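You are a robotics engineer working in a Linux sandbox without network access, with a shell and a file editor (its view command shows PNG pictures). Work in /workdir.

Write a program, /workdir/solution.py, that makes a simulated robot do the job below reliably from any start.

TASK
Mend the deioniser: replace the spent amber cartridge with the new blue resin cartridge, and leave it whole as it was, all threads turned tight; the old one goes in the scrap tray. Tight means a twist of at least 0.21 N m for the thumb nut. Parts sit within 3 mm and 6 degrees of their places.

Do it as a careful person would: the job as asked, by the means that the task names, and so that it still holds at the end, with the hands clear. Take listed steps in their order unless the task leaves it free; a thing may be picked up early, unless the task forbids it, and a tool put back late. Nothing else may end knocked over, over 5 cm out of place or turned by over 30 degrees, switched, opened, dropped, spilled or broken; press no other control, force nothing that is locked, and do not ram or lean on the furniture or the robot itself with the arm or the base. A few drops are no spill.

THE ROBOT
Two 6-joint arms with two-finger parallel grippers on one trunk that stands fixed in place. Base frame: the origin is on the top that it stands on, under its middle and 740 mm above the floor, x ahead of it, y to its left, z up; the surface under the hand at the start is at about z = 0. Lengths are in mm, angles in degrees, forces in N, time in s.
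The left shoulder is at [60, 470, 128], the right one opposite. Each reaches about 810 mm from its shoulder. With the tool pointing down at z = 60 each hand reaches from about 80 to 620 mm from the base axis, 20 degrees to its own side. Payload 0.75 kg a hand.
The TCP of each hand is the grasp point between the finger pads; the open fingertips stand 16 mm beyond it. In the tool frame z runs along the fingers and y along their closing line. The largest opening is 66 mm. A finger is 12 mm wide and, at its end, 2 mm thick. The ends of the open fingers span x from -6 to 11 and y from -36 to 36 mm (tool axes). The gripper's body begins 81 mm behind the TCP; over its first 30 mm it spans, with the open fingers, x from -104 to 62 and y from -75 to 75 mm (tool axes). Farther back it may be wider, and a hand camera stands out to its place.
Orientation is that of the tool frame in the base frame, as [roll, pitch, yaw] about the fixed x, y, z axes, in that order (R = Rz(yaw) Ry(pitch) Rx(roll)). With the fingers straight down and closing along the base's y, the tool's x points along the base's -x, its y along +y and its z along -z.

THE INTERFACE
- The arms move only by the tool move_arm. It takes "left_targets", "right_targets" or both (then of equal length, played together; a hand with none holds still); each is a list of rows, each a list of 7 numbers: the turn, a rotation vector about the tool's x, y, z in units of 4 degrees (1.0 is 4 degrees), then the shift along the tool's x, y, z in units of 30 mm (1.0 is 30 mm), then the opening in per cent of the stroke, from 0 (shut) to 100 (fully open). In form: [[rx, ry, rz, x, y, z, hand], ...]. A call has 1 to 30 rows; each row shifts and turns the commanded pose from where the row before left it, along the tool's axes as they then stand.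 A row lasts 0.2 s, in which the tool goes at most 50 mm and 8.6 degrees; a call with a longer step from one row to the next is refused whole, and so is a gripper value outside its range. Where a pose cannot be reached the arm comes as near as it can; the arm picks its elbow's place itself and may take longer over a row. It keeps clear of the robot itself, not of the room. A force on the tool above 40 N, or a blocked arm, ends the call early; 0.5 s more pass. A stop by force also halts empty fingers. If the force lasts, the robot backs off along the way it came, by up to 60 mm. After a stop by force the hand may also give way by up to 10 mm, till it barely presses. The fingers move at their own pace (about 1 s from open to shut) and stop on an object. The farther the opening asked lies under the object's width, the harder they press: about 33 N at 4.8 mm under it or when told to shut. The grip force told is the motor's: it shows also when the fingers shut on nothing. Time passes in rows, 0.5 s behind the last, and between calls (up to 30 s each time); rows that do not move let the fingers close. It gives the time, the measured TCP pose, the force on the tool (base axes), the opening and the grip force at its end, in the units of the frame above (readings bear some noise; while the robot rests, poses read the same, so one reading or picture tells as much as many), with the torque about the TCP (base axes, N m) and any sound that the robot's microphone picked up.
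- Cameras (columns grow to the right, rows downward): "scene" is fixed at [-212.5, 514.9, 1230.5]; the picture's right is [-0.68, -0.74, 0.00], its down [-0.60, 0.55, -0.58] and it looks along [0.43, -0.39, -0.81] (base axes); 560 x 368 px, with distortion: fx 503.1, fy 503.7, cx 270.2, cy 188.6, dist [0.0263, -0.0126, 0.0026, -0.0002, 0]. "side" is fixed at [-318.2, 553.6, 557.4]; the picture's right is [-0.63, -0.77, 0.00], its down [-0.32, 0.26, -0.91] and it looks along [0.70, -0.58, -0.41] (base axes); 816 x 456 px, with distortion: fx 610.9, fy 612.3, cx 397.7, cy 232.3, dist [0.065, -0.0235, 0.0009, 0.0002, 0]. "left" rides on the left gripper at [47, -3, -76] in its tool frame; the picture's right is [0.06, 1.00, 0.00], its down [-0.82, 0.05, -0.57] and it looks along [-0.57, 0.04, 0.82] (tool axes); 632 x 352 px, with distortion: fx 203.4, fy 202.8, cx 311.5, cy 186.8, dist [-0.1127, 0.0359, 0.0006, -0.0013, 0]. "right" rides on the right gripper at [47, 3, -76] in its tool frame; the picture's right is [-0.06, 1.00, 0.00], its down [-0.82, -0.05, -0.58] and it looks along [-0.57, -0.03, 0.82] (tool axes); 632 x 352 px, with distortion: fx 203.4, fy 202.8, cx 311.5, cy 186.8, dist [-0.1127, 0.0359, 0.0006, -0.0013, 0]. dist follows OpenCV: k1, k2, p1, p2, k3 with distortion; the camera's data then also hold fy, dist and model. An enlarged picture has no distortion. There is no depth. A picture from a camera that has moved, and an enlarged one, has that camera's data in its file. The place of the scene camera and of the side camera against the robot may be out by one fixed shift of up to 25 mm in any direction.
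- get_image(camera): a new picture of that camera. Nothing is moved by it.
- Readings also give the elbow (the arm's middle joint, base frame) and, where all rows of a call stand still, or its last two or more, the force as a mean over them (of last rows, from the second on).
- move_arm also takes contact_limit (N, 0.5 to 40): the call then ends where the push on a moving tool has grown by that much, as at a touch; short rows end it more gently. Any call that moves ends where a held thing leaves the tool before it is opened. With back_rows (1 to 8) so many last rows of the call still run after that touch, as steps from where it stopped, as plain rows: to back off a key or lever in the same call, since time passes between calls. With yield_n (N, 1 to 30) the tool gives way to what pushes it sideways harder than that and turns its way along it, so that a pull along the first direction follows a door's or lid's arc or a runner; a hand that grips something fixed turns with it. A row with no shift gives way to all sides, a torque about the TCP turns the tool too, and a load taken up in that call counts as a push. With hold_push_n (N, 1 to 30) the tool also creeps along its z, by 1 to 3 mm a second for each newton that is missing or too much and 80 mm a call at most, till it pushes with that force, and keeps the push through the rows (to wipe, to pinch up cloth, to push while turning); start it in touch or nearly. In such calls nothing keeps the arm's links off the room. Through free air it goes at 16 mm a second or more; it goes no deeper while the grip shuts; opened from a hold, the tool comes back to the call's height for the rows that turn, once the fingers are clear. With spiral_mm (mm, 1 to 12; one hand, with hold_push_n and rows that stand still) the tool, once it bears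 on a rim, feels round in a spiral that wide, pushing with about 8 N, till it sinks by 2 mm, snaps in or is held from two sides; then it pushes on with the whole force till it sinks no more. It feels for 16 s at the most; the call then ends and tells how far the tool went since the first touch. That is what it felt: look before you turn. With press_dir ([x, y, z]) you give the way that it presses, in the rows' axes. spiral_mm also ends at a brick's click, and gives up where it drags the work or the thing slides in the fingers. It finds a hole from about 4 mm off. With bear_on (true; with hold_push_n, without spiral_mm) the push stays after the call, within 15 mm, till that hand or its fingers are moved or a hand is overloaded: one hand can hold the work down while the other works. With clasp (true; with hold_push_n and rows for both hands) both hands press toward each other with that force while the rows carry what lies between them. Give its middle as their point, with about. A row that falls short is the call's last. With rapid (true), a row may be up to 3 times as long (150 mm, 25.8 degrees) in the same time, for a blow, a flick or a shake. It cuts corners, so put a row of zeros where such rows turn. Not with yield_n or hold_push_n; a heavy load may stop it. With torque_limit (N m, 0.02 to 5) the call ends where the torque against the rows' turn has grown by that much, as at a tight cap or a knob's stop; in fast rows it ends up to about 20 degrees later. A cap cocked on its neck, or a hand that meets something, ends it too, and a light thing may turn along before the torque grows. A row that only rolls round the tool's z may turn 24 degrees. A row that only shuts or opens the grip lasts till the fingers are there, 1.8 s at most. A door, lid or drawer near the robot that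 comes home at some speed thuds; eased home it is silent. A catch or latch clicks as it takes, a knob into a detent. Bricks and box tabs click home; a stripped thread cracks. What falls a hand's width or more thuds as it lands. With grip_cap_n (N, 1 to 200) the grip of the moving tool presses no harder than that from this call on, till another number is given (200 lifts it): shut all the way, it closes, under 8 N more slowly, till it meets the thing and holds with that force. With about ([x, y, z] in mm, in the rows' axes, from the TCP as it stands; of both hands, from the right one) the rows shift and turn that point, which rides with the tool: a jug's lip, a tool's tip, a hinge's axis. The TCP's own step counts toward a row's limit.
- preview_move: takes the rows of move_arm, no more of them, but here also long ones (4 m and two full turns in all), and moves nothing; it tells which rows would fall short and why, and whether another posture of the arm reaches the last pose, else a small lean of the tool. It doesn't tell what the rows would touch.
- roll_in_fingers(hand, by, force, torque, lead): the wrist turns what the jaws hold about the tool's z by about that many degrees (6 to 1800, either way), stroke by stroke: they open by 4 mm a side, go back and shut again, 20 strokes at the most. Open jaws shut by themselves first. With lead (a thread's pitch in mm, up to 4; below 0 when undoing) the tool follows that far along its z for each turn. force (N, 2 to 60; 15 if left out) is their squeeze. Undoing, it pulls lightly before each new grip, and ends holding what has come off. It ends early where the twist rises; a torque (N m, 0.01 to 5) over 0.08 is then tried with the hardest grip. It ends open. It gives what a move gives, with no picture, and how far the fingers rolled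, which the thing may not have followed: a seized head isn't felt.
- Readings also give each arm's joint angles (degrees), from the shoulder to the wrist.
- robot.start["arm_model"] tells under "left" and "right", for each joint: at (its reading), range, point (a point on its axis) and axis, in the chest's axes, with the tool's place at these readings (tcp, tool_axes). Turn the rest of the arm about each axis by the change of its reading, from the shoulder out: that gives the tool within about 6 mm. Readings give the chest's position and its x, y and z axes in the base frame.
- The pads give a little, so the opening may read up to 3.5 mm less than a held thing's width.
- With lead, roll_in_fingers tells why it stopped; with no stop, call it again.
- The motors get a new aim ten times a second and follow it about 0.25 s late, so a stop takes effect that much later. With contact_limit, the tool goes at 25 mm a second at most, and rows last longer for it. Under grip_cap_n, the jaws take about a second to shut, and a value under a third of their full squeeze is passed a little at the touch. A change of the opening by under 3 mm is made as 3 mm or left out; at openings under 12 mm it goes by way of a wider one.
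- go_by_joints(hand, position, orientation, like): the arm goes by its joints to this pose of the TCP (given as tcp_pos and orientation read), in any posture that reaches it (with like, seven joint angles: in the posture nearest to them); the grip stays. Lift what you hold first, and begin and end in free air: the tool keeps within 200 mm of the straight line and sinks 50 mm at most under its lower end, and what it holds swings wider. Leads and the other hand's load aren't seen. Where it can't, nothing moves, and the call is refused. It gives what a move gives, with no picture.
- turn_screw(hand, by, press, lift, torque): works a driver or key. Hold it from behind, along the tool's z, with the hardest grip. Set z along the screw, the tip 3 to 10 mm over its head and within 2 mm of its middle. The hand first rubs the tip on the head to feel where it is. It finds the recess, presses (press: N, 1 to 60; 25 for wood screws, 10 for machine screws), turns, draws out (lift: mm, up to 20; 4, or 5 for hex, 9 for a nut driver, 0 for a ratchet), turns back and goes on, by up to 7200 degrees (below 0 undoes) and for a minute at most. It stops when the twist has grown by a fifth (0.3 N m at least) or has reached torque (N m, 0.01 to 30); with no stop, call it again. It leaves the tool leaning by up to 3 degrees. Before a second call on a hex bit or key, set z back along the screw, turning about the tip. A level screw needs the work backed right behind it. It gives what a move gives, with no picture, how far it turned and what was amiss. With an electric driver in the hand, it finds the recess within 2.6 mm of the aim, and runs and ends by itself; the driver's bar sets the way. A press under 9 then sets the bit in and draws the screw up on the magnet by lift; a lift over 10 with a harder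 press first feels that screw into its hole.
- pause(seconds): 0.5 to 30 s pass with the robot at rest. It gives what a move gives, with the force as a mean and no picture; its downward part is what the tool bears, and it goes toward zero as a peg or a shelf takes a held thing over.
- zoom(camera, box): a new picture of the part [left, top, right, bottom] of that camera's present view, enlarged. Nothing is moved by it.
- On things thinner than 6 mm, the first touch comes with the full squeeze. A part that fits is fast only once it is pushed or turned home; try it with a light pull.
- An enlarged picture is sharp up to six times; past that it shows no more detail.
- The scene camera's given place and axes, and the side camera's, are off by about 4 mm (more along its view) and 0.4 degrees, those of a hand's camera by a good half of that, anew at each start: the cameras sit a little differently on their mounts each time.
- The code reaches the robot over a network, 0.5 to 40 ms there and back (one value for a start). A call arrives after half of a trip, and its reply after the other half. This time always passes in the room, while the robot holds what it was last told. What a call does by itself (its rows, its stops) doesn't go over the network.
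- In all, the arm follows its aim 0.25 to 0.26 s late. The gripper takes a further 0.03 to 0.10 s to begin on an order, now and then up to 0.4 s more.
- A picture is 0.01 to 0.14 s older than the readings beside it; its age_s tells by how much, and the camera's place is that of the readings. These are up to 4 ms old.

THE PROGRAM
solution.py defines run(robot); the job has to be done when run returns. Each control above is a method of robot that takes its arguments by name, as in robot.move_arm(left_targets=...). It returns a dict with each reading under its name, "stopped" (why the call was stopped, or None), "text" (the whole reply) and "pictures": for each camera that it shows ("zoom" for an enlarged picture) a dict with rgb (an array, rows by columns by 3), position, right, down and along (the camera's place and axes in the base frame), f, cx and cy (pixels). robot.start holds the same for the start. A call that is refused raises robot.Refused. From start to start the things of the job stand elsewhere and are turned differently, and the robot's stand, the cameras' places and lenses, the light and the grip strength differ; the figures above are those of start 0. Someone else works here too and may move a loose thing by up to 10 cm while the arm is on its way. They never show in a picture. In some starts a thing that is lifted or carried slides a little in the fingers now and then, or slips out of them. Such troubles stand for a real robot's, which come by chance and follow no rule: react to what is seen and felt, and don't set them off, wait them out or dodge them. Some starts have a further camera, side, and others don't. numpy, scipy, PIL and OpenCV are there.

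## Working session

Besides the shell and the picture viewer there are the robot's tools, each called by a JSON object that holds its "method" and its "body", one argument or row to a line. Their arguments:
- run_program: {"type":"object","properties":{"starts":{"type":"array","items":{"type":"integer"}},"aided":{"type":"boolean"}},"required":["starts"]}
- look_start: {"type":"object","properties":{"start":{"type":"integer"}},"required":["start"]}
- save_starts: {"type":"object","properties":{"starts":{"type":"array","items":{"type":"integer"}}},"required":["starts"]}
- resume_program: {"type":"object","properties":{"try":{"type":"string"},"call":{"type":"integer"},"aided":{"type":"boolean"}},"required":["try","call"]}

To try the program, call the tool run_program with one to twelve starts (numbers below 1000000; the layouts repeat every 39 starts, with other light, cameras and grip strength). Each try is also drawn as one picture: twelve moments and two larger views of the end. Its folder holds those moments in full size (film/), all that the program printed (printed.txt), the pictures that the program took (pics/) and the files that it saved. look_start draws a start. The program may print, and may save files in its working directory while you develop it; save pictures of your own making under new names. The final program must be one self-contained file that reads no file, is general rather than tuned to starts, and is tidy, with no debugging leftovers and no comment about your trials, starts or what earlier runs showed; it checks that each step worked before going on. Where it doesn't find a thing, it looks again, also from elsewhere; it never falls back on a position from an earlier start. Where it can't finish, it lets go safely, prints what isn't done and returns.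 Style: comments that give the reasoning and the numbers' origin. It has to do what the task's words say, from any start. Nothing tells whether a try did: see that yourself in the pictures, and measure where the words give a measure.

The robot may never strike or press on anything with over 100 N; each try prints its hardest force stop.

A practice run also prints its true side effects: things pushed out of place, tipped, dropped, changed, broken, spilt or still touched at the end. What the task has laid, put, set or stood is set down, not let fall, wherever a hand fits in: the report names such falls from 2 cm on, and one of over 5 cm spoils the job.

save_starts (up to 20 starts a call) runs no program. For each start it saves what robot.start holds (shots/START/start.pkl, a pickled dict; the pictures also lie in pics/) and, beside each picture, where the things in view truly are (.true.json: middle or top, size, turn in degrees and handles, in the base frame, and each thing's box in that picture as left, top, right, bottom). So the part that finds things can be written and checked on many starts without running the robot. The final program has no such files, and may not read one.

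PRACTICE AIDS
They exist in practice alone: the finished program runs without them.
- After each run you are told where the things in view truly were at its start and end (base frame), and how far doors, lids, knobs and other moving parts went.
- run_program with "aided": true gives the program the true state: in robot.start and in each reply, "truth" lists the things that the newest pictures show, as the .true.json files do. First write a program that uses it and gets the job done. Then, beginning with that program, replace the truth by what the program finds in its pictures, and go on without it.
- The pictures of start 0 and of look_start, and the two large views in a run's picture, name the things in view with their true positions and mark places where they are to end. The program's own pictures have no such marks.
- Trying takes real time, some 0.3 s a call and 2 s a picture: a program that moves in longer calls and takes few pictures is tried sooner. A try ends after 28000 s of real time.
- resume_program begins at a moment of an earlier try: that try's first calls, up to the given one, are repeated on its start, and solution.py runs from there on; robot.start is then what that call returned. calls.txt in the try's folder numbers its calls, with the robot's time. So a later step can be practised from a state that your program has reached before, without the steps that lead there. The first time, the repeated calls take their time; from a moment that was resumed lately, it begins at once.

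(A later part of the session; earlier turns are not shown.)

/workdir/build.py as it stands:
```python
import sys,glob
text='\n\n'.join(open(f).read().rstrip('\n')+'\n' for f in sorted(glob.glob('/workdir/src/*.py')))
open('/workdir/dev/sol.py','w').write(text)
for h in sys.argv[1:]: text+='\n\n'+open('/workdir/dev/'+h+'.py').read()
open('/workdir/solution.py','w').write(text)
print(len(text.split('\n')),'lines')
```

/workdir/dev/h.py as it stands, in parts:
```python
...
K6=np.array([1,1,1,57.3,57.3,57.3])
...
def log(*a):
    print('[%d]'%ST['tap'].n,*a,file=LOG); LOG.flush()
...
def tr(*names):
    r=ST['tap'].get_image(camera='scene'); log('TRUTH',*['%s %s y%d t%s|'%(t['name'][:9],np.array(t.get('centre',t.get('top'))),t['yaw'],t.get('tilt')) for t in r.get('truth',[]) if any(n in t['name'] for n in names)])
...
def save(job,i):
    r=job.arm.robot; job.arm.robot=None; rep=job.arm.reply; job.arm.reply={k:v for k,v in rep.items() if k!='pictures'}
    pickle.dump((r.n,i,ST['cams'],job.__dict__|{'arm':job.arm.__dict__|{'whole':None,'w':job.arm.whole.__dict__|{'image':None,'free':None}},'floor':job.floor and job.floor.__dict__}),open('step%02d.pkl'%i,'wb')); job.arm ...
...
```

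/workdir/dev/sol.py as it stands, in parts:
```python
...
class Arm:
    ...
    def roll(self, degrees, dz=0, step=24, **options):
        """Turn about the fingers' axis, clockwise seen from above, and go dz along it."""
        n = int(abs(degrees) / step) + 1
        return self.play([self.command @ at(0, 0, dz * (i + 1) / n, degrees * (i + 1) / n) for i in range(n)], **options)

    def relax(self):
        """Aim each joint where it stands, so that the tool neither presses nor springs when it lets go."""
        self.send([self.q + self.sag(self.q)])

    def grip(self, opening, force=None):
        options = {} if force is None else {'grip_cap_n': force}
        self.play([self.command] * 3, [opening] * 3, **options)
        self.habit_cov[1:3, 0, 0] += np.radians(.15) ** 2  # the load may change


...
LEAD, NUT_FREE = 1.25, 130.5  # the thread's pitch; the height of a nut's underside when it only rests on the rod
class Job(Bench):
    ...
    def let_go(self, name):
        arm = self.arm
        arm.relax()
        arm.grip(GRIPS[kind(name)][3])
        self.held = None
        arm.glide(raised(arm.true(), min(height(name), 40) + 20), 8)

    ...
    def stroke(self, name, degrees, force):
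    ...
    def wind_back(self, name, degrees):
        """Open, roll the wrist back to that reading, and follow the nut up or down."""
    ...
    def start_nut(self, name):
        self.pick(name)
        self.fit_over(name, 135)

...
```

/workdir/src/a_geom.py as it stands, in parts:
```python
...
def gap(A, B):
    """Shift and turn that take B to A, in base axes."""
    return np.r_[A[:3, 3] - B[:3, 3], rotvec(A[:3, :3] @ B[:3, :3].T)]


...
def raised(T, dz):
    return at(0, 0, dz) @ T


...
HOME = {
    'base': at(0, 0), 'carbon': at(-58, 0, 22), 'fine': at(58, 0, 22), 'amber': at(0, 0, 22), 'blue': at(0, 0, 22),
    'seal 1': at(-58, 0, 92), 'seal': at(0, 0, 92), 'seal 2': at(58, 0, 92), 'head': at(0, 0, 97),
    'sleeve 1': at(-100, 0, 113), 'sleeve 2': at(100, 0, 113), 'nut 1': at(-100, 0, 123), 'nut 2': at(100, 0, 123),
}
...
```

```bash
cd /workdir && cat src/b_wfind.py dev/ed.py && ls runs dev && cat runs/028_start0/log.txt | tail -80 && cat dev/cfg.json
```

```text
# ---------------------------------------------------------------- searching

def overhead(view, z, centre, radius, cell):
    """The picture laid on the level plane at z: the grid's points, their colours and which are in sight."""
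    steps = np.arange(-radius, radius + cell / 2, cell)
    grid = np.stack(np.meshgrid(steps + centre[0], steps + centre[1], [z], indexing='ij'), -1)[:, :, 0]
    uv = view.project(grid)
    return grid, view.sample(uv), view.sees(uv)


def likeness(colours, colour):
    """1 where the colour is the same, falling to 0; brightness counts little, since shade changes it."""
    wanted, level = OPPONENT @ colour, np.maximum(colours[..., 0], .05)
    hue = norm(colours[..., 1:] / level[..., None] - wanted[1:] / wanted[0], axis=-1)
    return np.exp(-(hue / (.07 + .4 * norm(wanted[1:] / wanted[0]))) ** 2 - (np.log(level / wanted[0]) / .55) ** 2)


def patches(view, parts, others, centre, radius, count):
    """The best few poses on the table at which the biggest solid of each part covers a patch of its colour."""
    marks = [(max(solids, key=lambda solid: solid[2].prod()), T) for solids, T in parts]
    cell = np.clip(marks[0][0][2][1] / 6, 1.5, 4)
    span = int(max(half[:2].max() + norm(T[:2, 3]) for (_, _, half, _), T in marks) / cell) + 4
    steps = cell * np.arange(-span, span + 1)
    yaws, responses = range(0, 180, 5 if marks[0][0][0] == 'box' or marks[1:] else 180), 0
    for solid, T in marks:
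        z, colour = apply(T, solid[1])[2], solid[3]
        grid, colours, seen = overhead(view, z, centre, radius, cell)
        if colour is STEEL:  # steel mirrors the table's grey, so only its edges tell
            like = np.minimum(np.hypot(*np.gradient(colours[..., 0])) / .08, 1)
        else:
            like = likeness(colours, colour)
        seen &= like > .1
        if others:
            seen[seen] = np.isinf(cast(others, view.pose[:3, 3], grid[seen])[0])
        like *= seen
        plan = np.stack(np.meshgrid(steps, steps, [z], indexing='ij'), -1)[:, :, 0]
        d = [distance(plan, [([solid], at(0, 0, 0, yaw) @ T)]) for yaw in yaws]
        kernels = [(k < 0) / (k < 0).sum() - (abs(k / cell - 1.5) < 1.5) / (abs(k / cell - 1.5) < 1.5).sum() for k in d]
        responses = responses + np.array([cv2.filter2D(like.astype(np.float32), -1, kernel) for kernel in kernels])
    response = responses.max(0)
    for _ in range(count):
        i, j = np.unravel_index(response.argmax(), response.shape)
        if response[i, j] < .05:
            return
        yield at(*grid[i, j, :2], 0, yaws[responses[:, i, j].argmax()])
        response[norm(grid - grid[i, j], axis=-1) < 2 * marks[0][0][2][1]] = 0


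class Floor:
    """A map of the table in front of the arm: how far each spot is from anything that is not known."""
    CENTRE, RADIUS, CELL = (300, 190), 400, 4

    def __init__(self, views, known):
        bare = False
        for view in views:
            level, eye = np.maximum(view.image[..., 0], .05), view.pose[:3, 3]
            slope = np.hypot(*np.gradient(cv2.GaussianBlur(np.log(level), (0, 0), .8)))
            plain = (slope < .022) & (norm(view.image[..., 1:], axis=-1) < .1 * level) & (level > .5)  # shadows are soft
            self.grid, _, seen = overhead(view, 0, self.CENTRE, self.RADIUS, self.CELL)
            plain = cv2.remap(plain.astype(np.float32), view.project(self.grid).astype(np.float32), None, cv2.INTER_LINEAR) > .5
            plain &= seen & (norm((self.grid - eye)[..., :2], axis=-1) < .9 * eye[2])  # a flat view blurs too much
            # Plain faces of things are small; only a stretch that is plain 44 mm across counts as table.
            disc = cv2.getStructuringElement(cv2.MORPH_ELLIPSE, (11, 11))
            bare = bare | cv2.morphologyEx(plain.astype(np.uint8), cv2.MORPH_OPEN, disc)
        bare |= distance(self.grid + [0, 0, 10], known) < 20
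        _, labels, stats, _ = cv2.connectedComponentsWithStats(bare)
        bare &= stats[labels, cv2.CC_STAT_AREA] * self.CELL ** 2 > 100 ** 2
        self.field = self.CELL * (cv2.distanceTransform(bare, cv2.DIST_L2, 3) - cv2.distanceTransform(1 - bare, cv2.DIST_L2, 3))

    def room(self, points):
        """The distance from what is not known, below 0 over it."""
        i = np.clip(np.round((points[..., :2] - self.grid[0, 0, :2]) / self.CELL).astype(int), 0, len(self.grid) - 1)
        return self.field[i[..., 0], i[..., 1]]
def sub(f,*pairs):
    f='/workdir/src/'+f if '/' not in f else f
    s=open(f).read()
    for a,b in pairs:
        assert s.count(a)==1,(f,a,s.count(a))
        s=s.replace(a,b)
    open(f,'w').write(s)
def between(f,a,b,new):
    f='/workdir/src/'+f if '/' not in f else f
    s=open(f).read(); i=s.index(a); j=s.index(b,i+1) if b else len(s)
    open(f,'w').write(s[:i]+new+s[j:])
dev:
__pycache__
arm0.py
ba.py
cfg.json
ed.py
fing.py
h.py
h_survey.py
o1.py
o2.py
off.py
rob.py
sol.py
t1.py
t2.py
t3.py
t4.py
t5.py
tri.py
truths.pkl
vis.py
x1.py

runs:
003_start7
004_start0
005_start0
005_start5
006_start0
006_start5
007_start22
007_start31
007_start37
008_start1
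008_start3
008_start4
008_start6
009_start0
010_start0
011_start0
012_start0
013_start0
014_start0
015_start0
015_start5
016_start0
016_start5
017_start0
017_start5
018_start0
019_start0
020_start0
021_start0
021_start1
022_start10
022_start16
022_start18
022_start19
022_start23
022_start25
022_start27
022_start30
022_start33
022_start38
023_start0
024_start0
025_start0
026_start0
027_start0
028_start0
[323]    settle True 2 [-0.4  0.2  0.9] [-0.2  0.  -0.1]
[324]    plunge 25.6 of 23.4 n1 Fz -1.3 z 65.9
[326]    grip 0 25 w 38.6 22.6 dev [ 69.5 192.7  67. ]
[329]    ex blue [ 0.3  0.7  0.4 -0.3  0.1  0. ] sc 0.59/230
[329]   hold blue [ 2.4  0.2 66.5] [ 0.6 -0.1]
[330]  travel [275.3 215.5 114.5] roll -39 r 333 err [ 0.9 -1.7  4.2 -0.2 -0.2 -0.2]
[332]    ex blue [ 0.   0.5  0.6 -0.1 -0.1  0. ] sc 0.82/408
[332]   hold blue [ 2.8  0.3 65.9] [ 0.7 -0.2]
[332]    sight [-0.2 -0.4 -0.2  0.  -0.1 -0. ] sc 0.74/330
[347]    settle False 14 [-0.6 -0.7  0.3] [-0.6  0.3 -1.5]
[347]    settle True 0 [-0.6 -0.7  0.3] [-0.6  0.3 -1.5]
[351]    plunge 10.9 of 11.6 n4 Fz 0.5 z 91.5
[354]    plunge 2.3 of 7.7 n3 Fz 11.3 z 89.2
[359]    sight [ 0.1  0.1 -0.1 -0.  -0.   0. ] sc 0.79/952
[359]    ex blue [0.6 0.5 0.1 0.1 0.  0. ] sc 0.95/334
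[359] == STEP 9 put_on head
[360]  travel [382.4 456.4  63.2] roll -42 r 322 err [-1.3  2.  -2.8  0.5  0.3  0.1]
[363]    ex head [ 0.2 -0.1  0.3 -0.  -0.  -0.1] sc 0.81/125
[366]    settle True 2 [-1.2  0.4 -0.7] [0.2 0.6 0.2]
[368]    plunge 18.6 of 18.1 n2 Fz 1.9 z 20.7
[370]    grip 0 40 w 41.6 32.2 dev [-257.5   47.6   20.5]
[374]    ex head [-0.  -0.   0.1 -0.   0.  -0. ] sc 0.94/113
[374]   hold head [ 4.2 -0.  20.2] [-0.6  0.7]
[375]  travel [327.2 200.9 170.9] roll -59 r 379 err [-2.  -3.7  3.6 -0.8  0.1 -0.4]
[377]    ex head [-0.   0.4 -0.4 -0.2  0.  -0. ] sc 0.87/98
[377]   hold head [ 4.6 -0.1 20.6] [-0.5  0.7]
[377]    sight [ 0.2 -0.4  0.1 -0.  -0.   0. ] sc 0.80/348
[380]    settle True 2 [-0.  -0.1 -0.7] [-0.1  0.2 -0. ]
[385]    plunge 13.4 of 12.6 n5 Fz -1.0 z 146.8
[389]    plunge 3.8 of 7.4 n3 Fz 10.1 z 117.2
[394]    sight [ 0.2 -0.1  0.1 -0.   0.  -0. ] sc 0.85/235
[394]    ex head [ 0.  -0.3  0.1 -0.   0.  -0. ] sc 1.00/149
[394] == STEP 10 put_on sleeve 1
[395]  travel [139.8 101.   56.5] roll -86 r 377 err [-1.3 -0.1 -0.3  0.   0.4 -0.4]
[398]    ex sleeve 1 [-0.3 -1.4  0.1  0.   0.   0. ] sc 0.78/135
[400]    settle True 1 [-0.4 -0.5  0.8] [-0.5 -0.2 -0.2]
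[402]    plunge 10.4 of 11.0 n2 Fz 1.2 z 20.3
[404]    grip 0 15 w 18.8 12.7 dev [ 148.8 -101.1   20.4]
[407]    ex sleeve 1 [-0.6  0.   0.8  0.1 -0.4 -0. ] sc 0.87/108
[407]   hold sleeve 1 [ 2.3 -0.2 20.2] [-0.4 -0.2]
[408]  travel [293.5 302.8 170.3] roll -83 r 287 err [ 2.5  5.   1.1  0.7 -0.4  0.3]
[410]    ex sleeve 1 [ 0.5  0.8  0.9  0.5 -0.3 -0. ] sc 0.78/136
[410]   hold sleeve 1 [ 3.2 -0.1 19.3] [-1.  -0.2]
[410]    sight [ 0.2 -0.1 -0.1 -0.  -0.   0. ] sc 0.91/220
[417]    settle True 6 [0.2 0.  0.3] [ 0.2 -0.1  0.4]
[421]    plunge 11.5 of 11.6 n4 Fz -0.4 z 146.4
[425]    plunge 5.2 of 7.9 n3 Fz 8.4 z 131.0
[430]    sight [-0.4 -0.1  0.1 -0.   0.  -0. ] sc 0.84/456
[430]    ex sleeve 1 [-0.4 -0.2  0.1  0.  -0.  -0. ] sc 0.93/134
[430] == STEP 11 put_on sleeve 2
[431]  travel [417.1 303.1  56.7] roll 25 r 394 err [-1.4  0.2 -2.3  0.4  0.2  0.3]
[434]    ex sleeve 2 [ 0.1 -2.2  0.2  0.  -0.   0. ] sc 0.60/104
[438]    settle True 3 [-0.6  0.6  0.2] [-0.1  0.2 -0. ]
[440]    plunge 12.6 of 11.6 n2 Fz 0.3 z 19.0
[442]    grip 0 15 w 19.2 12.3 dev [-116.1  115.3   19.1]
[445]    ex sleeve 2 [-0.3  0.1  0.1 -0.   0.1  0. ] sc 0.58/76
[445]   hold sleeve 2 [ 2.5  0.1 19.4] [0.2 0.6]
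[446]  travel [263.2 114.  169.3] roll 30 r 409 err [ 0.3 -1.2  2.6 -0.9  0.1 -0.2]
[448]    ex sleeve 2 [-0.4  0.3  1.3  0.5  0.9  0. ] sc 0.70/124
[448]   hold sleeve 2 [ 3.1  0.2 18.1] [-0.8  0.6]
[448]    sight [ 0.2 -0.3  0.3  0.   0.1 -0. ] sc 0.81/239
[452]    settle True 3 [-0.2 -0.  -0.6] [ 0.2 -0.2  0.4]
[458]    plunge 13.2 of 12.5 n6 Fz 1.9 z 144.5
[464]    plunge 5.6 of 8.9 n5 Fz 10.7 z 130.5
[469]    sight [0.3 0.3 0.2 0.  0.  0.1] sc 0.88/505
[469]    ex sleeve 2 [ 0.2  0.6  0.  -0.   0.   0. ] sc 0.95/146
[469] == STEP 12 start_nut nut 1
[470]  travel [ 71.9 149.3  66.7] roll 27 r 320 err [-1.8 -0.7  0.5 -0.4  0.1 -0.2]
[473]    ex nut 1 [-1.6  0.9 -0.5 -0.  -0.  -0. ] sc 0.86/192
[476]    settle True 2 [-0.3  0.3  0.2] [0.2 0.  0.2]
[478]    plunge 18.9 of 16.8 n2 Fz -0.3 z 22.2
[480]    grip 0 20 w 28.4 19.9 dev [ 118.4 -181.3   22.3]
[483]    ex nut 1 [ 0.7 -1.3 -1.8 -0.1 -0.   0. ] sc 0.95/117
[483]   hold nut 1 [ 0.3 -0.  21.4] [-0.2 -0.1]
[485]  travel [297.3 326.7 171.4] roll 136 r 277 err [-0.7  3.3 -0.5  1.1 -0.   0.4]
[487]    ex nut 1 [ 0.2  1.2 -0.6  0.8  0.3 -0. ] sc 0.99/178
[487]   hold nut 1 [-1.  -0.5 22. ] [ 0.7 -0.2]
[487]    sight [-0.  -0.3 -0.1 -0.   0.   0. ] sc 0.94/255
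[491]    settle True 3 [-0.3  0.2  0.2] [-0.2 -0.  -0.6]
[495]    plunge 7.6 of 10.1 n4 Fz 9.8 z 153.0
{"resume":"023_start0/step06.pkl"}
```

```bash
cd /workdir && cat > dev/x2.py <<'EOF'
def extra(job):
    arm=job.arm; name='nut 1'
    tr('nut','thumb','base','deion')
    job.mounted[name]=raised(HOME[name],NUT_FREE-123); job.held=None
    for k in range(7):
        job.stroke(name,np.degrees(arm.q[5])+135,20)
        log('model z',job.mounted[name][2,3]); tr('nut','thumb','base','deion')
        job.wind_back(name,135)
    print('at',ST['tap'].n); save(job,20)
    arm.grip(0,20); arm.relax()
    for k in range(12):
        arm.roll(22,LEAD*22/360); tr('nut','thumb','base','deion')
EOF
echo '{"resume":"028_start0/step13.pkl"}' > dev/cfg.json && python build.py h x2
```

```text
1373 lines
```

{"method": "resume_program", "body": {
  "try": "028_start0",
  "call": 495,
  "aided": true
}}

```text
start 0: the program ran to its end; ended at 704 s after 91 calls; force stops 0; side effects: di nut0 is still touched; picture: runs/029_start0/film.png
truly, at the start (base frame, mm): deioniser base middle [277.0, 216.0, 67.0], turned -105.0 degrees; carbon cartridge middle [292.0, 272.0, 64.0], turned -105.0 degrees; blue resin cartridge middle [445.0, 102.0, 42.0], turned -34.0 degrees; fine filter cartridge middle [262.0, 160.0, 64.0], turned -105.0 degrees; deioniser head middle [277.0, 216.0, 105.0], turned -105.0 degrees; pressure sleeve middle [302.0, 313.0, 118.0], turned -105.0 degrees; pressure sleeve middle [252.0, 119.0, 118.0], turned -105.0 degrees; thumb nut middle [302.0, 313.0, 131.0], turned -105.0 degrees; thumb nut middle [252.0, 119.0, 131.0], turned -105.0 degrees; spent amber cartridge middle [277.0, 216.0, 64.0], turned -105.0 degrees; spent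 tray top [336.0, -62.0, 4.0], turned -101.0 degrees; sealing ring middle [265.0, -430.0, 16.0], turned -90.0 degrees; sonde body middle [390.0, -430.0, 38.0], turned -90.0 degrees; seal rest middle [265.0, -430.0, 7.0], turned -90.0 degrees; battery middle [298.0, -305.0, 30.0], turned -90.0 degrees; battery middle [252.0, -305.0, 30.0], turned -90.0 degrees
truly, at the end (base frame, mm): deioniser base middle [277.0, 216.0, 67.0], turned -105.0 degrees; carbon cartridge middle [292.0, 272.0, 64.0], turned -104.0 degrees; cartridge seal middle [292.0, 272.0, 95.0], turned -105.0 degrees; blue resin cartridge middle [277.0, 216.0, 64.0], turned -34.0 degrees; cartridge seal middle [277.0, 216.0, 95.0], turned -102.0 degrees; fine filter cartridge middle [262.0, 160.0, 64.0], turned -105.0 degrees; cartridge seal middle [262.0, 160.0, 95.0], turned -105.0 degrees; deioniser head middle [277.0, 215.0, 105.0], turned -104.0 degrees; pressure sleeve middle [302.0, 312.0, 118.0], turned 120.0 degrees; pressure sleeve middle [252.0, 120.0, 118.0], turned -135.0 degrees; thumb nut middle [302.0, 313.0, 131.0], turned 151.0 degrees; thumb nut middle [144.0, 196.0, 8.0], turned 19.0 degrees; spent amber cartridge middle [302.0, -47.0, 46.0], turned -114.0 degrees; spent tray top [336.0, -62.0, 4.0], turned -101.0 degrees; sealing ring middle [265.0, -430.0, 16.0], turned -90.0 degrees; sonde body middle [390.0, -430.0, 38.0], turned -90.0 degrees
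at 560
real 107 s cpu 0
```

```bash
cd /workdir && cat runs/029_start0/log.txt; cat runs/029_start0/printed.txt | tail -5
```

```text
[496] TRUTH deioniser [277. 216.  67.] y-105 t0| deioniser [277. 215. 105.] y-104 t0| thumb nut [302. 313. 138.] y138 t0| thumb nut [144. 196.   8.] y19 t0|
[497]    grip 0 20 w 28.4 19.6 dev [-99.1  -0.2 152.8]
[499]    roll 136 q7 2.0 M 0.07 F [-0.3  1.6  4. ] dev [-100.1   -1.1  152.4] 
[501]    roll 136 q7 -133.4 M 0.06 F [ 4.2 -2.2 -2.6] dev [-100.2    0.4  152.4] 
[502] model z 129.55351774569223
[503] TRUTH deioniser [277. 216.  67.] y-105 t0| deioniser [277. 215. 105.] y-104 t0| thumb nut [302. 313. 137.] y-133 t0| thumb nut [144. 196.   8.] y19 t0|
[506]    plunge 1.3 of 1.4 n1 Fz 1.0 z 151.2
[507]    grip 0 20 w 28.4 18.3 dev [-99.2  -0.3 150.8]
[509]    roll 134 q7 1.0 M 0.11 F [-1.1  2.2  0.4] dev [-99.7  -0.3 150.2] 
[511]    roll 134 q7 -132.7 M 0.08 F [ 2.2 -0.3 -2.9] dev [-99.5  -0.1 149.8] 
[512] model z 128.61644702373852
[513] TRUTH deioniser [277. 216.  67.] y-105 t0| deioniser [277. 215. 105.] y-104 t0| thumb nut [302. 313. 137.] y-42 t0| thumb nut [144. 196.   8.] y19 t0|
[516]    grip 0 20 w 28.6 18.5 dev [-99.8  -0.6 149.8]
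[518]    roll 134 q7 1.4 M 0.10 F [0.5 0.4 0.4] dev [-99.8   0.2 149.4] 
[520]    roll 134 q7 -132.6 M 0.06 F [-0.8  0.5  0.7] dev [-99.5  -0.3 149. ] 
[521] model z 127.67992322315419
[522] TRUTH deioniser [277. 216.  67.] y-105 t0| deioniser [277. 215. 105.] y-104 t0| thumb nut [302. 313. 136.] y50 t0| thumb nut [144. 196.   8.] y19 t0|
[525]    grip 0 20 w 28.8 17.2 dev [-100.    -0.6  149. ]
[527]    roll 134 q7 0.9 M 0.10 F [0.2 0.5 0.2] dev [-99.7  -0.1 148.5] 
[529]    roll 134 q7 -133.2 M 0.10 F [ 1.5 -1.5 -0.2] dev [-99.4  -0.4 148.1] 
[530] model z 126.74333489111982
[531] TRUTH deioniser [277. 216.  67.] y-105 t0| deioniser [277. 215. 105.] y-104 t0| thumb nut [302. 313. 135.] y140 t0| thumb nut [144. 196.   8.] y19 t0|
[534]    grip 0 20 w 28.8 19.3 dev [-99.6  -0.3 148. ]
[536]    roll 134 q7 0.9 M 0.10 F [-2.   1.6  0.7] dev [-99.8  -0.1 147.6] 
[538]    roll 134 q7 -133.0 M 0.08 F [ 1.4 -1.4  0.4] dev [-99.6  -0.1 147.3] 
[539] model z 125.80691277912327
[540] TRUTH deioniser [277. 216.  67.] y-105 t0| deioniser [277. 215. 105.] y-104 t0| thumb nut [302. 313. 134.] y-129 t0| thumb nut [144. 196.   8.] y19 t0|
[543]    grip 0 20 w 29.2 17.3 dev [-99.9  -0.6 147.2]
[545]    roll 134 q7 1.1 M 0.12 F [ 2.2 -1.1  0.2] dev [-99.8   0.2 146.8] 
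[547]    roll 134 q7 -132.6 M 0.10 F [-0.6  1.1  0.8] dev [-99.3  -0.6 146.4] 
[548] model z 124.87130311473778
[549] TRUTH deioniser [277. 216.  67.] y-105 t0| deioniser [277. 215. 105.] y-104 t0| thumb nut [302. 313. 133.] y-37 t0| thumb nut [144. 196.   8.] y19 t0|
[552]    grip 0 20 w 29.2 18.9 dev [-99.6  -0.6 146.4]
[554]    roll 134 q7 0.8 M 0.05 F [0.2 0.7 0.6] dev [-100.    -0.2  146. ] 
[556]    roll 134 q7 -133.0 M 0.09 F [ 1.4 -0.7  0.6] dev [-99.3  -0.2 145.5] 
[557] model z 123.93489872284641
[558] TRUTH deioniser [277. 216.  67.] y-105 t0| deioniser [277. 215. 105.] y-104 t0| thumb nut [302. 313. 132.] y54 t0| thumb nut [144. 196.   8.] y19 t0|
[561]    grip 0 20 w 29.2 19.0 dev [-99.6  -0.4 145.4]
[563]    roll 22 q7 114.1 M 0.06 F [ 0.7 -1.8 -0.6] dev [-99.5  -0.5 145.3] 
[564] TRUTH deioniser [277. 216.  67.] y-105 t0| deioniser [277. 215. 105.] y-104 t0| thumb nut [302. 313. 132.] y33 t0| thumb nut [144. 196.   8.] y19 t0|
[565]    roll 22 q7 92.0 M 0.09 F [ 0.  -0.8  0.2] dev [-99.7  -0.5 145.2] 
[566] TRUTH deioniser [277. 216.  67.] y-105 t0| deioniser [277. 215. 105.] y-104 t0| thumb nut [302. 313. 132.] y11 t0| thumb nut [144. 196.   8.] y19 t0|
[567]    roll 22 q7 70.0 M 0.11 F [-1.1 -0.4  1.4] dev [-99.8  -0.2 145.4] 
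[568] TRUTH deioniser [277. 216.  67.] y-105 t0| deioniser [277. 215. 105.] y-104 t0| thumb nut [302. 313. 132.] y-11 t0| thumb nut [144. 196.   8.] y19 t0|
[569]    roll 22 q7 48.1 M 0.11 F [0.  1.1 0.5] dev [-99.8  -0.2 145.3] 
[570] TRUTH deioniser [277. 216.  67.] y-105 t0| deioniser [277. 215. 105.] y-104 t0| thumb nut [302. 313. 132.] y-33 t0| thumb nut [144. 196.   8.] y19 t0|
[571]    roll 22 q7 26.3 M 0.11 F [0.5 1.3 1.3] dev [-99.8  -0.  145.2] 
[572] TRUTH deioniser [277. 216.  67.] y-105 t0| deioniser [277. 215. 105.] y-104 t0| thumb nut [302. 313. 132.] y-55 t0| thumb nut [144. 196.   8.] y19 t0|
[573]    roll 22 q7 4.1 M 0.10 F [-0.7 -0.6 -0.2] dev [-99.9  -0.  145.2] 
[574] TRUTH deioniser [277. 216.  67.] y-105 t0| deioniser [277. 215. 105.] y-104 t0| thumb nut [302. 313. 131.] y-77 t0| thumb nut [144. 196.   8.] y19 t0|
[575]    roll 22 q7 -18.1 M 0.05 F [-0.6  0.  -0.1] dev [-99.8   0.1 145.1] 
[576] TRUTH deioniser [277. 216.  67.] y-105 t0| deioniser [277. 215. 105.] y-104 t0| thumb nut [302. 313. 131.] y-99 t0| thumb nut [144. 196.   8.] y19 t0|
[577]    roll 22 q7 -40.0 M 0.11 F [1.7 0.9 1.5] dev [-99.7   0.1 145. ] 
[578] TRUTH deioniser [277. 216.  67.] y-105 t0| deioniser [277. 215. 105.] y-104 t0| thumb nut [302. 313. 131.] y-121 t0| thumb nut [144. 196.   8.] y19 t0|
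[579]    roll 22 q7 -61.8 M 0.08 F [-0.5  1.3 -0.6] dev [-99.6   0.1 144.9] 
[580] TRUTH deioniser [277. 216.  67.] y-105 t0| deioniser [277. 215. 105.] y-104 t0| thumb nut [302. 313. 131.] y-143 t0| thumb nut [144. 196.   8.] y19 t0|
[581]    roll 22 q7 -84.0 M 0.06 F [ 1.6 -0.7  0.9] dev [-99.6   0.1 144.9] 
[582] TRUTH deioniser [277. 216.  67.] y-105 t0| deioniser [277. 215. 105.] y-104 t0| thumb nut [302. 313. 131.] y-165 t0| thumb nut [144. 196.   8.] y19 t0|
[583]    roll 22 q7 -106.4 M 0.06 F [ 0.4 -0.7  0. ] dev [-99.5   0.1 144.8] 
[584] TRUTH deioniser [277. 216.  67.] y-105 t0| deioniser [277. 215. 105.] y-104 t0| thumb nut [302. 313. 131.] y173 t0| thumb nut [144. 196.   8.] y19 t0|
[585]    roll 22 q7 -127.9 M 0.10 F [1.3 0.1 1.3] dev [-99.4  -0.1 144.8] 
[586] TRUTH deioniser [277. 216.  67.] y-105 t0| deioniser [277. 215. 105.] y-104 t0| thumb nut [302. 313. 131.] y151 t0| thumb nut [144. 196.   8.] y19 t0|
at 560
real 107 s cpu 0
```

```bash
cd /workdir && cat > dev/x2.py <<'EOF'
def extra(job):
    arm=job.arm; name='nut 1'
    job.stroke(name,np.degrees(arm.q[5])+135,20); tr('thumb')
    job.wind_back(name,135)
    print('at',ST['tap'].n); save(job,21)
    arm.grip(0,40); arm.relax()
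    for k in range(36):
        arm.roll(7); 
        r=ST['tap'].pause(seconds=.5); 
        log('cmd-read %.1f'%(gap(arm.command,arm.read)*K6)[5],'M',r['left_wrist_torque'],[ (t['name'][:5],t['yaw']) for t in r.get('truth',[])]); tr('thumb','base')
EOF
echo '{"resume":"029_start0/step20.pkl"}' > dev/cfg.json && python build.py h x2
```

```text
1371 lines
```

{"method": "resume_program", "body": {
  "try": "029_start0",
  "call": 560,
  "aided": true
}}

```text
start 0: the program ran to its end; ended at 769 s after 119 calls; force stops 0; side effects: di nut0 is still touched; picture: runs/030_start0/film.png
truly, at the start (base frame, mm): deioniser base middle [277.0, 216.0, 67.0], turned -105.0 degrees; carbon cartridge middle [292.0, 272.0, 64.0], turned -105.0 degrees; blue resin cartridge middle [445.0, 102.0, 42.0], turned -34.0 degrees; fine filter cartridge middle [262.0, 160.0, 64.0], turned -105.0 degrees; deioniser head middle [277.0, 216.0, 105.0], turned -105.0 degrees; pressure sleeve middle [302.0, 313.0, 118.0], turned -105.0 degrees; pressure sleeve middle [252.0, 119.0, 118.0], turned -105.0 degrees; thumb nut middle [302.0, 313.0, 131.0], turned -105.0 degrees; thumb nut middle [252.0, 119.0, 131.0], turned -105.0 degrees; spent amber cartridge middle [277.0, 216.0, 64.0], turned -105.0 degrees; spent tray top [336.0, -62.0, 4.0], turned -101.0 degrees; sealing ring middle [265.0, -430.0, 16.0], turned -90.0 degrees; sonde body middle [390.0, -430.0, 38.0], turned -90.0 degrees; seal rest middle [265.0, -430.0, 7.0], turned -90.0 degrees; battery middle [298.0, -305.0, 30.0], turned -90.0 degrees; battery middle [252.0, -305.0, 30.0], turned -90.0 degrees
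truly, at the end (base frame, mm): deioniser base middle [277.0, 216.0, 67.0], turned -105.0 degrees; carbon cartridge middle [291.0, 272.0, 64.0], turned -104.0 degrees; blue resin cartridge middle [277.0, 216.0, 64.0], turned -34.0 degrees; fine filter cartridge middle [262.0, 160.0, 64.0], turned -105.0 degrees; deioniser head middle [277.0, 216.0, 108.0], turned -104.0 degrees; pressure sleeve middle [301.0, 313.0, 117.0], turned 117.0 degrees; pressure sleeve middle [252.0, 120.0, 124.0], turned -135.0 degrees; thumb nut middle [302.0, 313.0, 130.0], turned -106.0 degrees; thumb nut middle [144.0, 196.0, 8.0], turned 19.0 degrees; spent amber cartridge middle [302.0, -47.0, 46.0], turned -114.0 degrees; spent tray top [336.0, -62.0, 4.0], turned -101.0 degrees; sealing ring middle [265.0, -430.0, 16.0], turned -90.0 degrees; sonde body middle [390.0, -430.0, 38.0], turned -90.0 degrees; seal rest middle [265.0, -430.0, 7.0], turned -90.0 degrees; battery middle [298.0, -305.0, 30.0], turned -90.0 degrees; leaflet middle [609.0, 164.0, 133.0], turned -90.0 degrees
at 569
real 121 s cpu 1
```

```bash
cd /workdir && cat runs/030_start0/log.txt | cut -c1-170 | sed 's/| thumb nut \[144.*//'
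```

```text
[561]    grip 0 20 w 29.2 18.5 dev [-99.6  -0.6 145.4]
[563]    roll 134 q7 0.8 M 0.08 F [-0.2  0.3 -0.6] dev [-100.    -0.2  145.2] 
[565]    roll 134 q7 -133.3 M 0.09 F [1.1 0.1 0.3] dev [-99.6  -0.  145. ] 
[567] TRUTH thumb nut [302. 313. 131.] y146 t0
[570]    grip 0 40 w 29.0 32.9 dev [-100.    -0.4  145. ]
[572]    roll 7 q7 128.6 M 0.09 F [-0.1 -0.9 -0.2] dev [-99.9  -0.4 145. ] 
[573] cmd-read -0.5 M [-0.1, 0.03, 0.12] [('deion', -105.0), ('carbo', -104.0), ('blue ', -34.0), ('fine ', -105.0), ('deion', -104.0), ('press', 120.0), ('press', -135.0
[574] TRUTH deioniser [277. 216.  67.] y-105 t0| thumb nut [302. 313. 131.] y139 t0
[575]    roll 7 q7 121.6 M 0.11 F [-0.5 -0.4 -0.1] dev [-100.    -0.4  144.9] 
[576] cmd-read -0.5 M [-0.12, 0.05, 0.12] [('deion', -105.0), ('carbo', -104.0), ('blue ', -34.0), ('fine ', -105.0), ('deion', -104.0), ('press', 121.0), ('press', -135.
[577] TRUTH deioniser [277. 216.  67.] y-105 t0| thumb nut [302. 313. 131.] y132 t0
[578]    roll 7 q7 114.8 M 0.12 F [ 0.1 -0.6  0. ] dev [-100.    -0.3  144.9] 
[579] cmd-read -0.7 M [-0.07, 0.23, 0.12] [('deion', -105.0), ('carbo', -104.0), ('blue ', -34.0), ('fine ', -105.0), ('deion', -104.0), ('press', 120.0), ('press', -135.
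[580] TRUTH deioniser [277. 216.  67.] y-105 t0| thumb nut [302. 313. 131.] y125 t0
[581]    roll 7 q7 108.2 M 0.13 F [-0.7  0.  -0.1] dev [-100.    -0.3  144.9] 
[582] cmd-read -1.1 M [-0.06, 0.09, 0.14] [('deion', -105.0), ('carbo', -104.0), ('blue ', -34.0), ('fine ', -105.0), ('deion', -104.0), ('press', 120.0), ('press', -135.
[583] TRUTH deioniser [277. 216.  67.] y-105 t0| thumb nut [302. 313. 131.] y119 t0
[584]    roll 7 q7 101.0 M 0.12 F [ 1.9 -1.7 -0.5] dev [-100.    -0.3  144.9] 
[585] cmd-read -0.9 M [0.06, 0.26, 0.16] [('deion', -105.0), ('carbo', -104.0), ('blue ', -34.0), ('fine ', -105.0), ('deion', -104.0), ('press', 120.0), ('press', -135.0
[586] TRUTH deioniser [277. 216.  67.] y-105 t0| thumb nut [302. 313. 131.] y112 t0
[587]    roll 7 q7 94.1 M 0.12 F [ 2.  -1.3  0.3] dev [-100.1   -0.3  144.8] 
[588] cmd-read -1.0 M [0.02, 0.27, 0.15] [('deion', -105.0), ('carbo', -104.0), ('blue ', -34.0), ('fine ', -105.0), ('deion', -104.0), ('press', 120.0), ('press', -135.0
[589] TRUTH deioniser [277. 216.  67.] y-105 t0| thumb nut [302. 313. 131.] y105 t0
[590]    roll 7 q7 86.8 M 0.13 F [0.  0.2 0.8] dev [-100.2   -0.2  144.8] 
[591] cmd-read -0.7 M [0.1, 0.01, 0.1] [('deion', -105.0), ('carbo', -104.0), ('blue ', -34.0), ('fine ', -105.0), ('deion', -104.0), ('press', 120.0), ('press', -135.0),
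[592] TRUTH deioniser [277. 216.  67.] y-105 t0| thumb nut [302. 313. 131.] y97 t0
[593]    roll 7 q7 80.1 M 0.14 F [-0.7 -0.2  0.3] dev [-100.2   -0.2  144.8] 
[594] cmd-read -1.0 M [-0.06, 0.06, 0.15] [('deion', -105.0), ('carbo', -104.0), ('blue ', -34.0), ('fine ', -105.0), ('deion', -104.0), ('press', 120.0), ('press', -135.
[595] TRUTH deioniser [277. 216.  67.] y-105 t0| thumb nut [302. 313. 131.] y91 t0
[596]    roll 7 q7 72.8 M 0.14 F [ 0.9 -1.3 -0.6] dev [-100.2   -0.1  144.8] 
[597] cmd-read -0.7 M [0.08, 0.06, 0.11] [('deion', -105.0), ('carbo', -104.0), ('blue ', -34.0), ('fine ', -105.0), ('deion', -104.0), ('press', 120.0), ('press', -135.0
[598] TRUTH deioniser [277. 216.  67.] y-105 t0| thumb nut [302. 313. 131.] y83 t0
[599]    roll 7 q7 66.0 M 0.14 F [ 1.7 -1.   0. ] dev [-100.2   -0.1  144.7] 
[600] cmd-read -0.9 M [0.08, 0.18, 0.1] [('deion', -105.0), ('carbo', -104.0), ('blue ', -34.0), ('fine ', -105.0), ('deion', -104.0), ('press', 120.0), ('press', -135.0)
[601] TRUTH deioniser [277. 216.  67.] y-105 t0| thumb nut [302. 313. 131.] y77 t0
[602]    roll 7 q7 59.2 M 0.15 F [-0.3  0.3  0.1] dev [-100.1    0.   144.7] 
[603] cmd-read -1.0 M [-0.03, 0.02, 0.15] [('deion', -105.0), ('carbo', -104.0), ('blue ', -34.0), ('fine ', -105.0), ('deion', -104.0), ('press', 120.0), ('press', -135.
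[604] TRUTH deioniser [277. 216.  67.] y-105 t0| thumb nut [302. 313. 131.] y70 t0
[605]    roll 7 q7 52.3 M 0.11 F [-0.5 -0.4 -0.4] dev [-100.1    0.1  144.7] 
[606] cmd-read -1.1 M [0.0, 0.05, 0.13] [('deion', -105.0), ('carbo', -104.0), ('blue ', -34.0), ('fine ', -105.0), ('deion', -104.0), ('press', 120.0), ('press', -135.0)
[607] TRUTH deioniser [277. 216.  67.] y-105 t0| thumb nut [302. 313. 131.] y63 t0
[608]    roll 7 q7 45.1 M 0.12 F [ 0.9 -0.5  0.8] dev [-100.1    0.1  144.7] 
[609] cmd-read -0.9 M [-0.19, 0.06, 0.14] [('deion', -105.0), ('carbo', -104.0), ('blue ', -34.0), ('fine ', -105.0), ('deion', -104.0), ('press', 120.0), ('press', -135.
[610] TRUTH deioniser [277. 216.  67.] y-105 t0| thumb nut [302. 313. 131.] y55 t0
[611]    roll 7 q7 37.9 M 0.09 F [-1.1  0.7  0.2] dev [-100.1    0.2  144.6] 
[612] cmd-read -0.7 M [-0.27, -0.05, 0.12] [('deion', -105.0), ('carbo', -104.0), ('blue ', -34.0), ('fine ', -105.0), ('deion', -104.0), ('press', 119.0), ('press', -135
[613] TRUTH deioniser [277. 216.  67.] y-105 t0| thumb nut [302. 313. 131.] y48 t0
[614]    roll 7 q7 31.2 M 0.16 F [-0.5 -1.  -1.2] dev [-100.     0.2  144.6] 
[615] cmd-read -0.9 M [-0.27, -0.06, 0.11] [('deion', -105.0), ('carbo', -104.0), ('blue ', -34.0), ('fine ', -105.0), ('deion', -104.0), ('press', 119.0), ('press', -135
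[616] TRUTH deioniser [277. 216.  67.] y-105 t0| thumb nut [302. 313. 131.] y42 t0
[617]    roll 7 q7 24.1 M 0.13 F [ 1.5 -0.1 -0.9] dev [-100.     0.2  144.6] 
[618] cmd-read -0.8 M [-0.17, 0.18, 0.1] [('deion', -105.0), ('carbo', -104.0), ('blue ', -34.0), ('fine ', -105.0), ('deion', -104.0), ('press', 119.0), ('press', -135.0
[619] TRUTH deioniser [277. 216.  67.] y-105 t0| thumb nut [302. 313. 131.] y34 t0
[620]    roll 7 q7 17.1 M 0.11 F [-0.6  0.7 -0.1] dev [-99.9   0.3 144.6] 
[621] cmd-read -0.8 M [-0.27, 0.0, 0.12] [('deion', -105.0), ('carbo', -104.0), ('blue ', -34.0), ('fine ', -105.0), ('deion', -104.0), ('press', 119.0), ('press', -135.0
[622] TRUTH deioniser [277. 216.  67.] y-105 t0| thumb nut [302. 313. 131.] y27 t0
[623]    roll 7 q7 9.8 M 0.12 F [ 2.  -0.2  0.1] dev [-100.     0.3  144.6] 
[624] cmd-read -0.6 M [-0.11, 0.17, 0.11] [('deion', -105.0), ('carbo', -104.0), ('blue ', -34.0), ('fine ', -105.0), ('deion', -104.0), ('press', 119.0), ('press', -135.
[625] TRUTH deioniser [277. 216.  67.] y-105 t0| thumb nut [302. 313. 131.] y20 t0
[626]    roll 7 q7 3.3 M 0.15 F [-0.7  1.2 -0.4] dev [-99.9   0.3 144.5] 
[627] cmd-read -1.0 M [-0.24, 0.04, 0.17] [('deion', -105.0), ('carbo', -104.0), ('blue ', -34.0), ('fine ', -105.0), ('deion', -104.0), ('press', 119.0), ('press', -135.
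[628] TRUTH deioniser [277. 216.  67.] y-105 t0| thumb nut [302. 313. 131.] y14 t0
[629]    roll 7 q7 -4.2 M 0.12 F [ 0.2 -0.9  0.1] dev [-99.9   0.3 144.5] 
[630] cmd-read -0.6 M [-0.2, 0.15, 0.11] [('deion', -105.0), ('carbo', -104.0), ('blue ', -34.0), ('fine ', -105.0), ('deion', -104.0), ('press', 119.0), ('press', -135.0
[631] TRUTH deioniser [277. 216.  67.] y-105 t0| thumb nut [302. 313. 130.] y6 t0
[632]    roll 7 q7 -11.0 M 0.11 F [-0.1  0.   0. ] dev [-99.8   0.3 144.5] 
[633] cmd-read -0.8 M [-0.22, 0.07, 0.12] [('deion', -105.0), ('carbo', -104.0), ('blue ', -34.0), ('fine ', -105.0), ('deion', -104.0), ('press', 119.0), ('press', -135.
[634] TRUTH deioniser [277. 216.  67.] y-105 t0| thumb nut [302. 313. 130.] y-1 t0
[635]    roll 7 q7 -18.1 M 0.15 F [ 2.1 -0.3 -0.2] dev [-99.7   0.3 144.5] 
[636] cmd-read -0.7 M [-0.03, 0.31, 0.12] [('deion', -105.0), ('carbo', -104.0), ('blue ', -34.0), ('fine ', -105.0), ('deion', -104.0), ('press', 119.0), ('press', -135.
[637] TRUTH deioniser [277. 216.  67.] y-105 t0| thumb nut [302. 313. 130.] y-8 t0
[638]    roll 7 q7 -25.0 M 0.11 F [ 2.7 -0.9 -1. ] dev [-99.7   0.3 144.5] 
[639] cmd-read -0.7 M [0.0, 0.28, 0.12] [('deion', -105.0), ('carbo', -104.0), ('blue ', -34.0), ('fine ', -105.0), ('deion', -104.0), ('press', 118.0), ('press', -135.0)
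[640] TRUTH deioniser [277. 216.  67.] y-105 t0| thumb nut [302. 313. 130.] y-15 t0
[641]    roll 7 q7 -32.0 M 0.14 F [0.4 0.1 0.1] dev [-99.6   0.1 144.5] 
[642] cmd-read -0.7 M [-0.16, 0.05, 0.11] [('deion', -105.0), ('carbo', -104.0), ('blue ', -34.0), ('fine ', -105.0), ('deion', -104.0), ('press', 118.0), ('press', -135.
[643] TRUTH deioniser [277. 216.  67.] y-105 t0| thumb nut [302. 313. 130.] y-22 t0
[644]    roll 7 q7 -39.1 M 0.13 F [0.3 0.2 0. ] dev [-99.5   0.1 144.5] 
[645] cmd-read -0.7 M [-0.17, 0.08, 0.15] [('deion', -105.0), ('carbo', -104.0), ('blue ', -34.0), ('fine ', -105.0), ('deion', -104.0), ('press', 118.0), ('press', -135.
[646] TRUTH deioniser [277. 216.  67.] y-105 t0| thumb nut [302. 313. 130.] y-29 t0
[647]    roll 7 q7 -46.2 M 0.13 F [ 3.4 -1.6  0.9] dev [-99.5   0.1 144.5] 
[648] cmd-read -0.6 M [0.06, 0.33, 0.08] [('deion', -105.0), ('carbo', -104.0), ('blue ', -34.0), ('fine ', -105.0), ('deion', -104.0), ('press', 118.0), ('press', -135.0
[649] TRUTH deioniser [277. 216.  67.] y-105 t0| thumb nut [302. 313. 130.] y-36 t0
[650]    roll 7 q7 -53.2 M 0.09 F [ 1.9 -1.9 -0.2] dev [-99.5   0.1 144.5] 
[651] cmd-read -0.6 M [-0.02, 0.18, 0.09] [('deion', -105.0), ('carbo', -104.0), ('blue ', -34.0), ('fine ', -105.0), ('deion', -104.0), ('press', 118.0), ('press', -135.
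[652] TRUTH deioniser [277. 216.  67.] y-105 t0| thumb nut [302. 313. 130.] y-43 t0
[653]    roll 7 q7 -59.8 M 0.11 F [ 1.6 -1.5 -0.6] dev [-99.4   0.1 144.5] 
[654] cmd-read -1.0 M [-0.03, 0.18, 0.14] [('deion', -105.0), ('carbo', -104.0), ('blue ', -34.0), ('fine ', -105.0), ('deion', -104.0), ('press', 118.0), ('press', -135.
[655] TRUTH deioniser [277. 216.  67.] y-105 t0| thumb nut [302. 313. 130.] y-50 t0
[656]    roll 7 q7 -67.0 M 0.11 F [ 1.8 -1.4  0. ] dev [-99.4   0.  144.4] 
[657] cmd-read -0.9 M [-0.07, 0.25, 0.09] [('deion', -105.0), ('carbo', -104.0), ('blue ', -34.0), ('fine ', -105.0), ('deion', -104.0), ('press', 118.0), ('press', -135.
[658] TRUTH deioniser [277. 216.  67.] y-105 t0| thumb nut [302. 313. 130.] y-57 t0
[659]    roll 7 q7 -74.3 M 0.15 F [ 4.3 -1.2  0.7] dev [-99.4  -0.  144.4] 
[660] cmd-read -0.5 M [0.13, 0.35, 0.12] [('deion', -105.0), ('carbo', -104.0), ('blue ', -34.0), ('fine ', -105.0), ('deion', -104.0), ('press', 118.0), ('press', -135.0
[661] TRUTH deioniser [277. 216.  67.] y-105 t0| thumb nut [302. 313. 130.] y-64 t0
[662]    roll 7 q7 -80.8 M 0.13 F [ 2.4 -1.3  0.2] dev [-99.3  -0.1 144.4] 
[663] cmd-read -1.0 M [-0.01, 0.16, 0.13] [('deion', -105.0), ('carbo', -104.0), ('blue ', -34.0), ('fine ', -105.0), ('deion', -104.0), ('press', 118.0), ('press', -135.
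[664] TRUTH deioniser [277. 216.  67.] y-105 t0| thumb nut [302. 313. 130.] y-71 t0
[665]    roll 7 q7 -88.1 M 0.13 F [ 2.1 -0.4  0.2] dev [-99.3  -0.1 144.4] 
[666] cmd-read -0.7 M [0.16, 0.19, 0.09] [('deion', -105.0), ('carbo', -104.0), ('blue ', -34.0), ('fine ', -105.0), ('deion', -104.0), ('press', 117.0), ('press', -135.0
[667] TRUTH deioniser [277. 216.  67.] y-105 t0| thumb nut [302. 313. 130.] y-78 t0
[668]    roll 7 q7 -95.0 M 0.19 F [ 2.2 -1.6 -1.2] dev [-99.3  -0.2 144.4] 
[669] cmd-read -0.8 M [0.02, 0.17, 0.12] [('deion', -105.0), ('carbo', -104.0), ('blue ', -34.0), ('fine ', -105.0), ('deion', -104.0), ('press', 117.0), ('press', -135.0
[670] TRUTH deioniser [277. 216.  67.] y-105 t0| thumb nut [302. 313. 130.] y-85 t0
[671]    roll 7 q7 -102.2 M 0.07 F [ 2.4 -2.8  0.5] dev [-99.3  -0.2 144.3] 
[672] cmd-read -0.6 M [0.16, 0.08, 0.09] [('deion', -105.0), ('carbo', -104.0), ('blue ', -34.0), ('fine ', -105.0), ('deion', -104.0), ('press', 117.0), ('press', -135.0
[673] TRUTH deioniser [277. 216.  67.] y-105 t0| thumb nut [302. 313. 130.] y-92 t0
[674]    roll 7 q7 -109.0 M 0.12 F [ 3.1 -2.  -0.2] dev [-99.3  -0.3 144.3] 
[675] cmd-read -0.8 M [0.09, 0.16, 0.14] [('deion', -105.0), ('carbo', -104.0), ('blue ', -34.0), ('fine ', -105.0), ('deion', -104.0), ('press', 117.0), ('press', -135.0
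[676] TRUTH deioniser [277. 216.  67.] y-105 t0| thumb nut [302. 313. 130.] y-99 t0
[677]    roll 7 q7 -116.4 M 0.10 F [ 2.4 -3.   0.3] dev [-99.3  -0.4 144.3] 
[678] cmd-read -0.4 M [0.29, 0.27, 0.12] [('deion', -105.0), ('carbo', -104.0), ('blue ', -34.0), ('fine ', -105.0), ('deion', -104.0), ('press', 117.0), ('press', -135.0
[679] TRUTH deioniser [277. 216.  67.] y-105 t0| thumb nut [302. 313. 130.] y-106 t0
```

```bash
cd /workdir && cat > dev/x2.py <<'EOF'
def extra(job):
    arm=job.arm; name='nut 1'
    job.stroke(name,180,20); tr('thumb','head')
    job.let_go(name)
    name='nut 2'
    job.start_nut(name)
    job.mounted[name]=raised(HOME[name],NUT_FREE-123); job.held=None
    for k in range(7):
        job.stroke(name,np.degrees(arm.q[5])+135,20)
        job.wind_back(name,135)
    job.stroke(name,200,20); job.wind_back(name,135)
    log('model z',job.mounted[name][2,3]); tr('thumb','head')
    print('at',ST['tap'].n); save(job,21)
    arm.grip(0,40); arm.relax()
    for k in range(36):
        arm.roll(7); 
        r=ST['tap'].pause(seconds=.5); 
        log('   cmd-read %.1f'%(gap(arm.command,arm.read)*K6)[5],'M',r['left_wrist_torque'][2],[ (t['name'][:11],t['yaw'],t['centre'][2]) for t in r.get('truth',[]) if t['name'] in ('thumb nut','deioniser head','deioniser base')])
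        if r['left_wrist_torque'][2]>.75: break
EOF
echo '{"resume":"029_start0/step20.pkl"}' > dev/cfg.json && python build.py h x2
```

```text
1380 lines
```

{"method": "resume_program", "body": {
  "try": "029_start0",
  "call": 560,
  "aided": true
}}

```text
start 0: the program ran to its end; ended at 893 s after 178 calls; force stops 0; side effects: none; picture: runs/031_start0/film.png
truly, at the start (base frame, mm): deioniser base middle [277.0, 216.0, 67.0], turned -105.0 degrees; carbon cartridge middle [292.0, 272.0, 64.0], turned -105.0 degrees; blue resin cartridge middle [445.0, 102.0, 42.0], turned -34.0 degrees; fine filter cartridge middle [262.0, 160.0, 64.0], turned -105.0 degrees; deioniser head middle [277.0, 216.0, 105.0], turned -105.0 degrees; pressure sleeve middle [302.0, 313.0, 118.0], turned -105.0 degrees; pressure sleeve middle [252.0, 119.0, 118.0], turned -105.0 degrees; thumb nut middle [302.0, 313.0, 131.0], turned -105.0 degrees; thumb nut middle [252.0, 119.0, 131.0], turned -105.0 degrees; spent amber cartridge middle [277.0, 216.0, 64.0], turned -105.0 degrees; spent tray top [336.0, -62.0, 4.0], turned -101.0 degrees; sealing ring middle [265.0, -430.0, 16.0], turned -90.0 degrees; sonde body middle [390.0, -430.0, 38.0], turned -90.0 degrees; seal rest middle [265.0, -430.0, 7.0], turned -90.0 degrees; battery middle [298.0, -305.0, 30.0], turned -90.0 degrees; battery middle [252.0, -305.0, 30.0], turned -90.0 degrees
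truly, at the end (base frame, mm): deioniser base middle [276.0, 211.0, 67.0], turned -103.0 degrees; carbon cartridge middle [289.0, 268.0, 64.0], turned -103.0 degrees; blue resin cartridge middle [277.0, 211.0, 64.0], turned -32.0 degrees; fine filter cartridge middle [263.0, 155.0, 64.0], turned -103.0 degrees; deioniser head middle [276.0, 211.0, 105.0], turned -103.0 degrees; pressure sleeve middle [298.0, 308.0, 118.0], turned 122.0 degrees; pressure sleeve middle [255.0, 114.0, 118.0], turned -134.0 degrees; thumb nut middle [299.0, 309.0, 131.0], turned -123.0 degrees; thumb nut middle [254.0, 114.0, 131.0], turned -179.0 degrees; spent amber cartridge middle [302.0, -47.0, 46.0], turned -114.0 degrees; spent tray top [336.0, -62.0, 4.0], turned -101.0 degrees; scrap tray middle [336.0, -62.0, 12.0], turned -101.0 degrees; sealing ring middle [265.0, -430.0, 16.0], turned -90.0 degrees; sonde body middle [390.0, -430.0, 38.0], turned -90.0 degrees; seal rest middle [265.0, -430.0, 7.0], turned -90.0 degrees; battery middle [298.0, -305.0, 30.0], turned -90.0 degrees
at 664
real 228 s cpu 2
```

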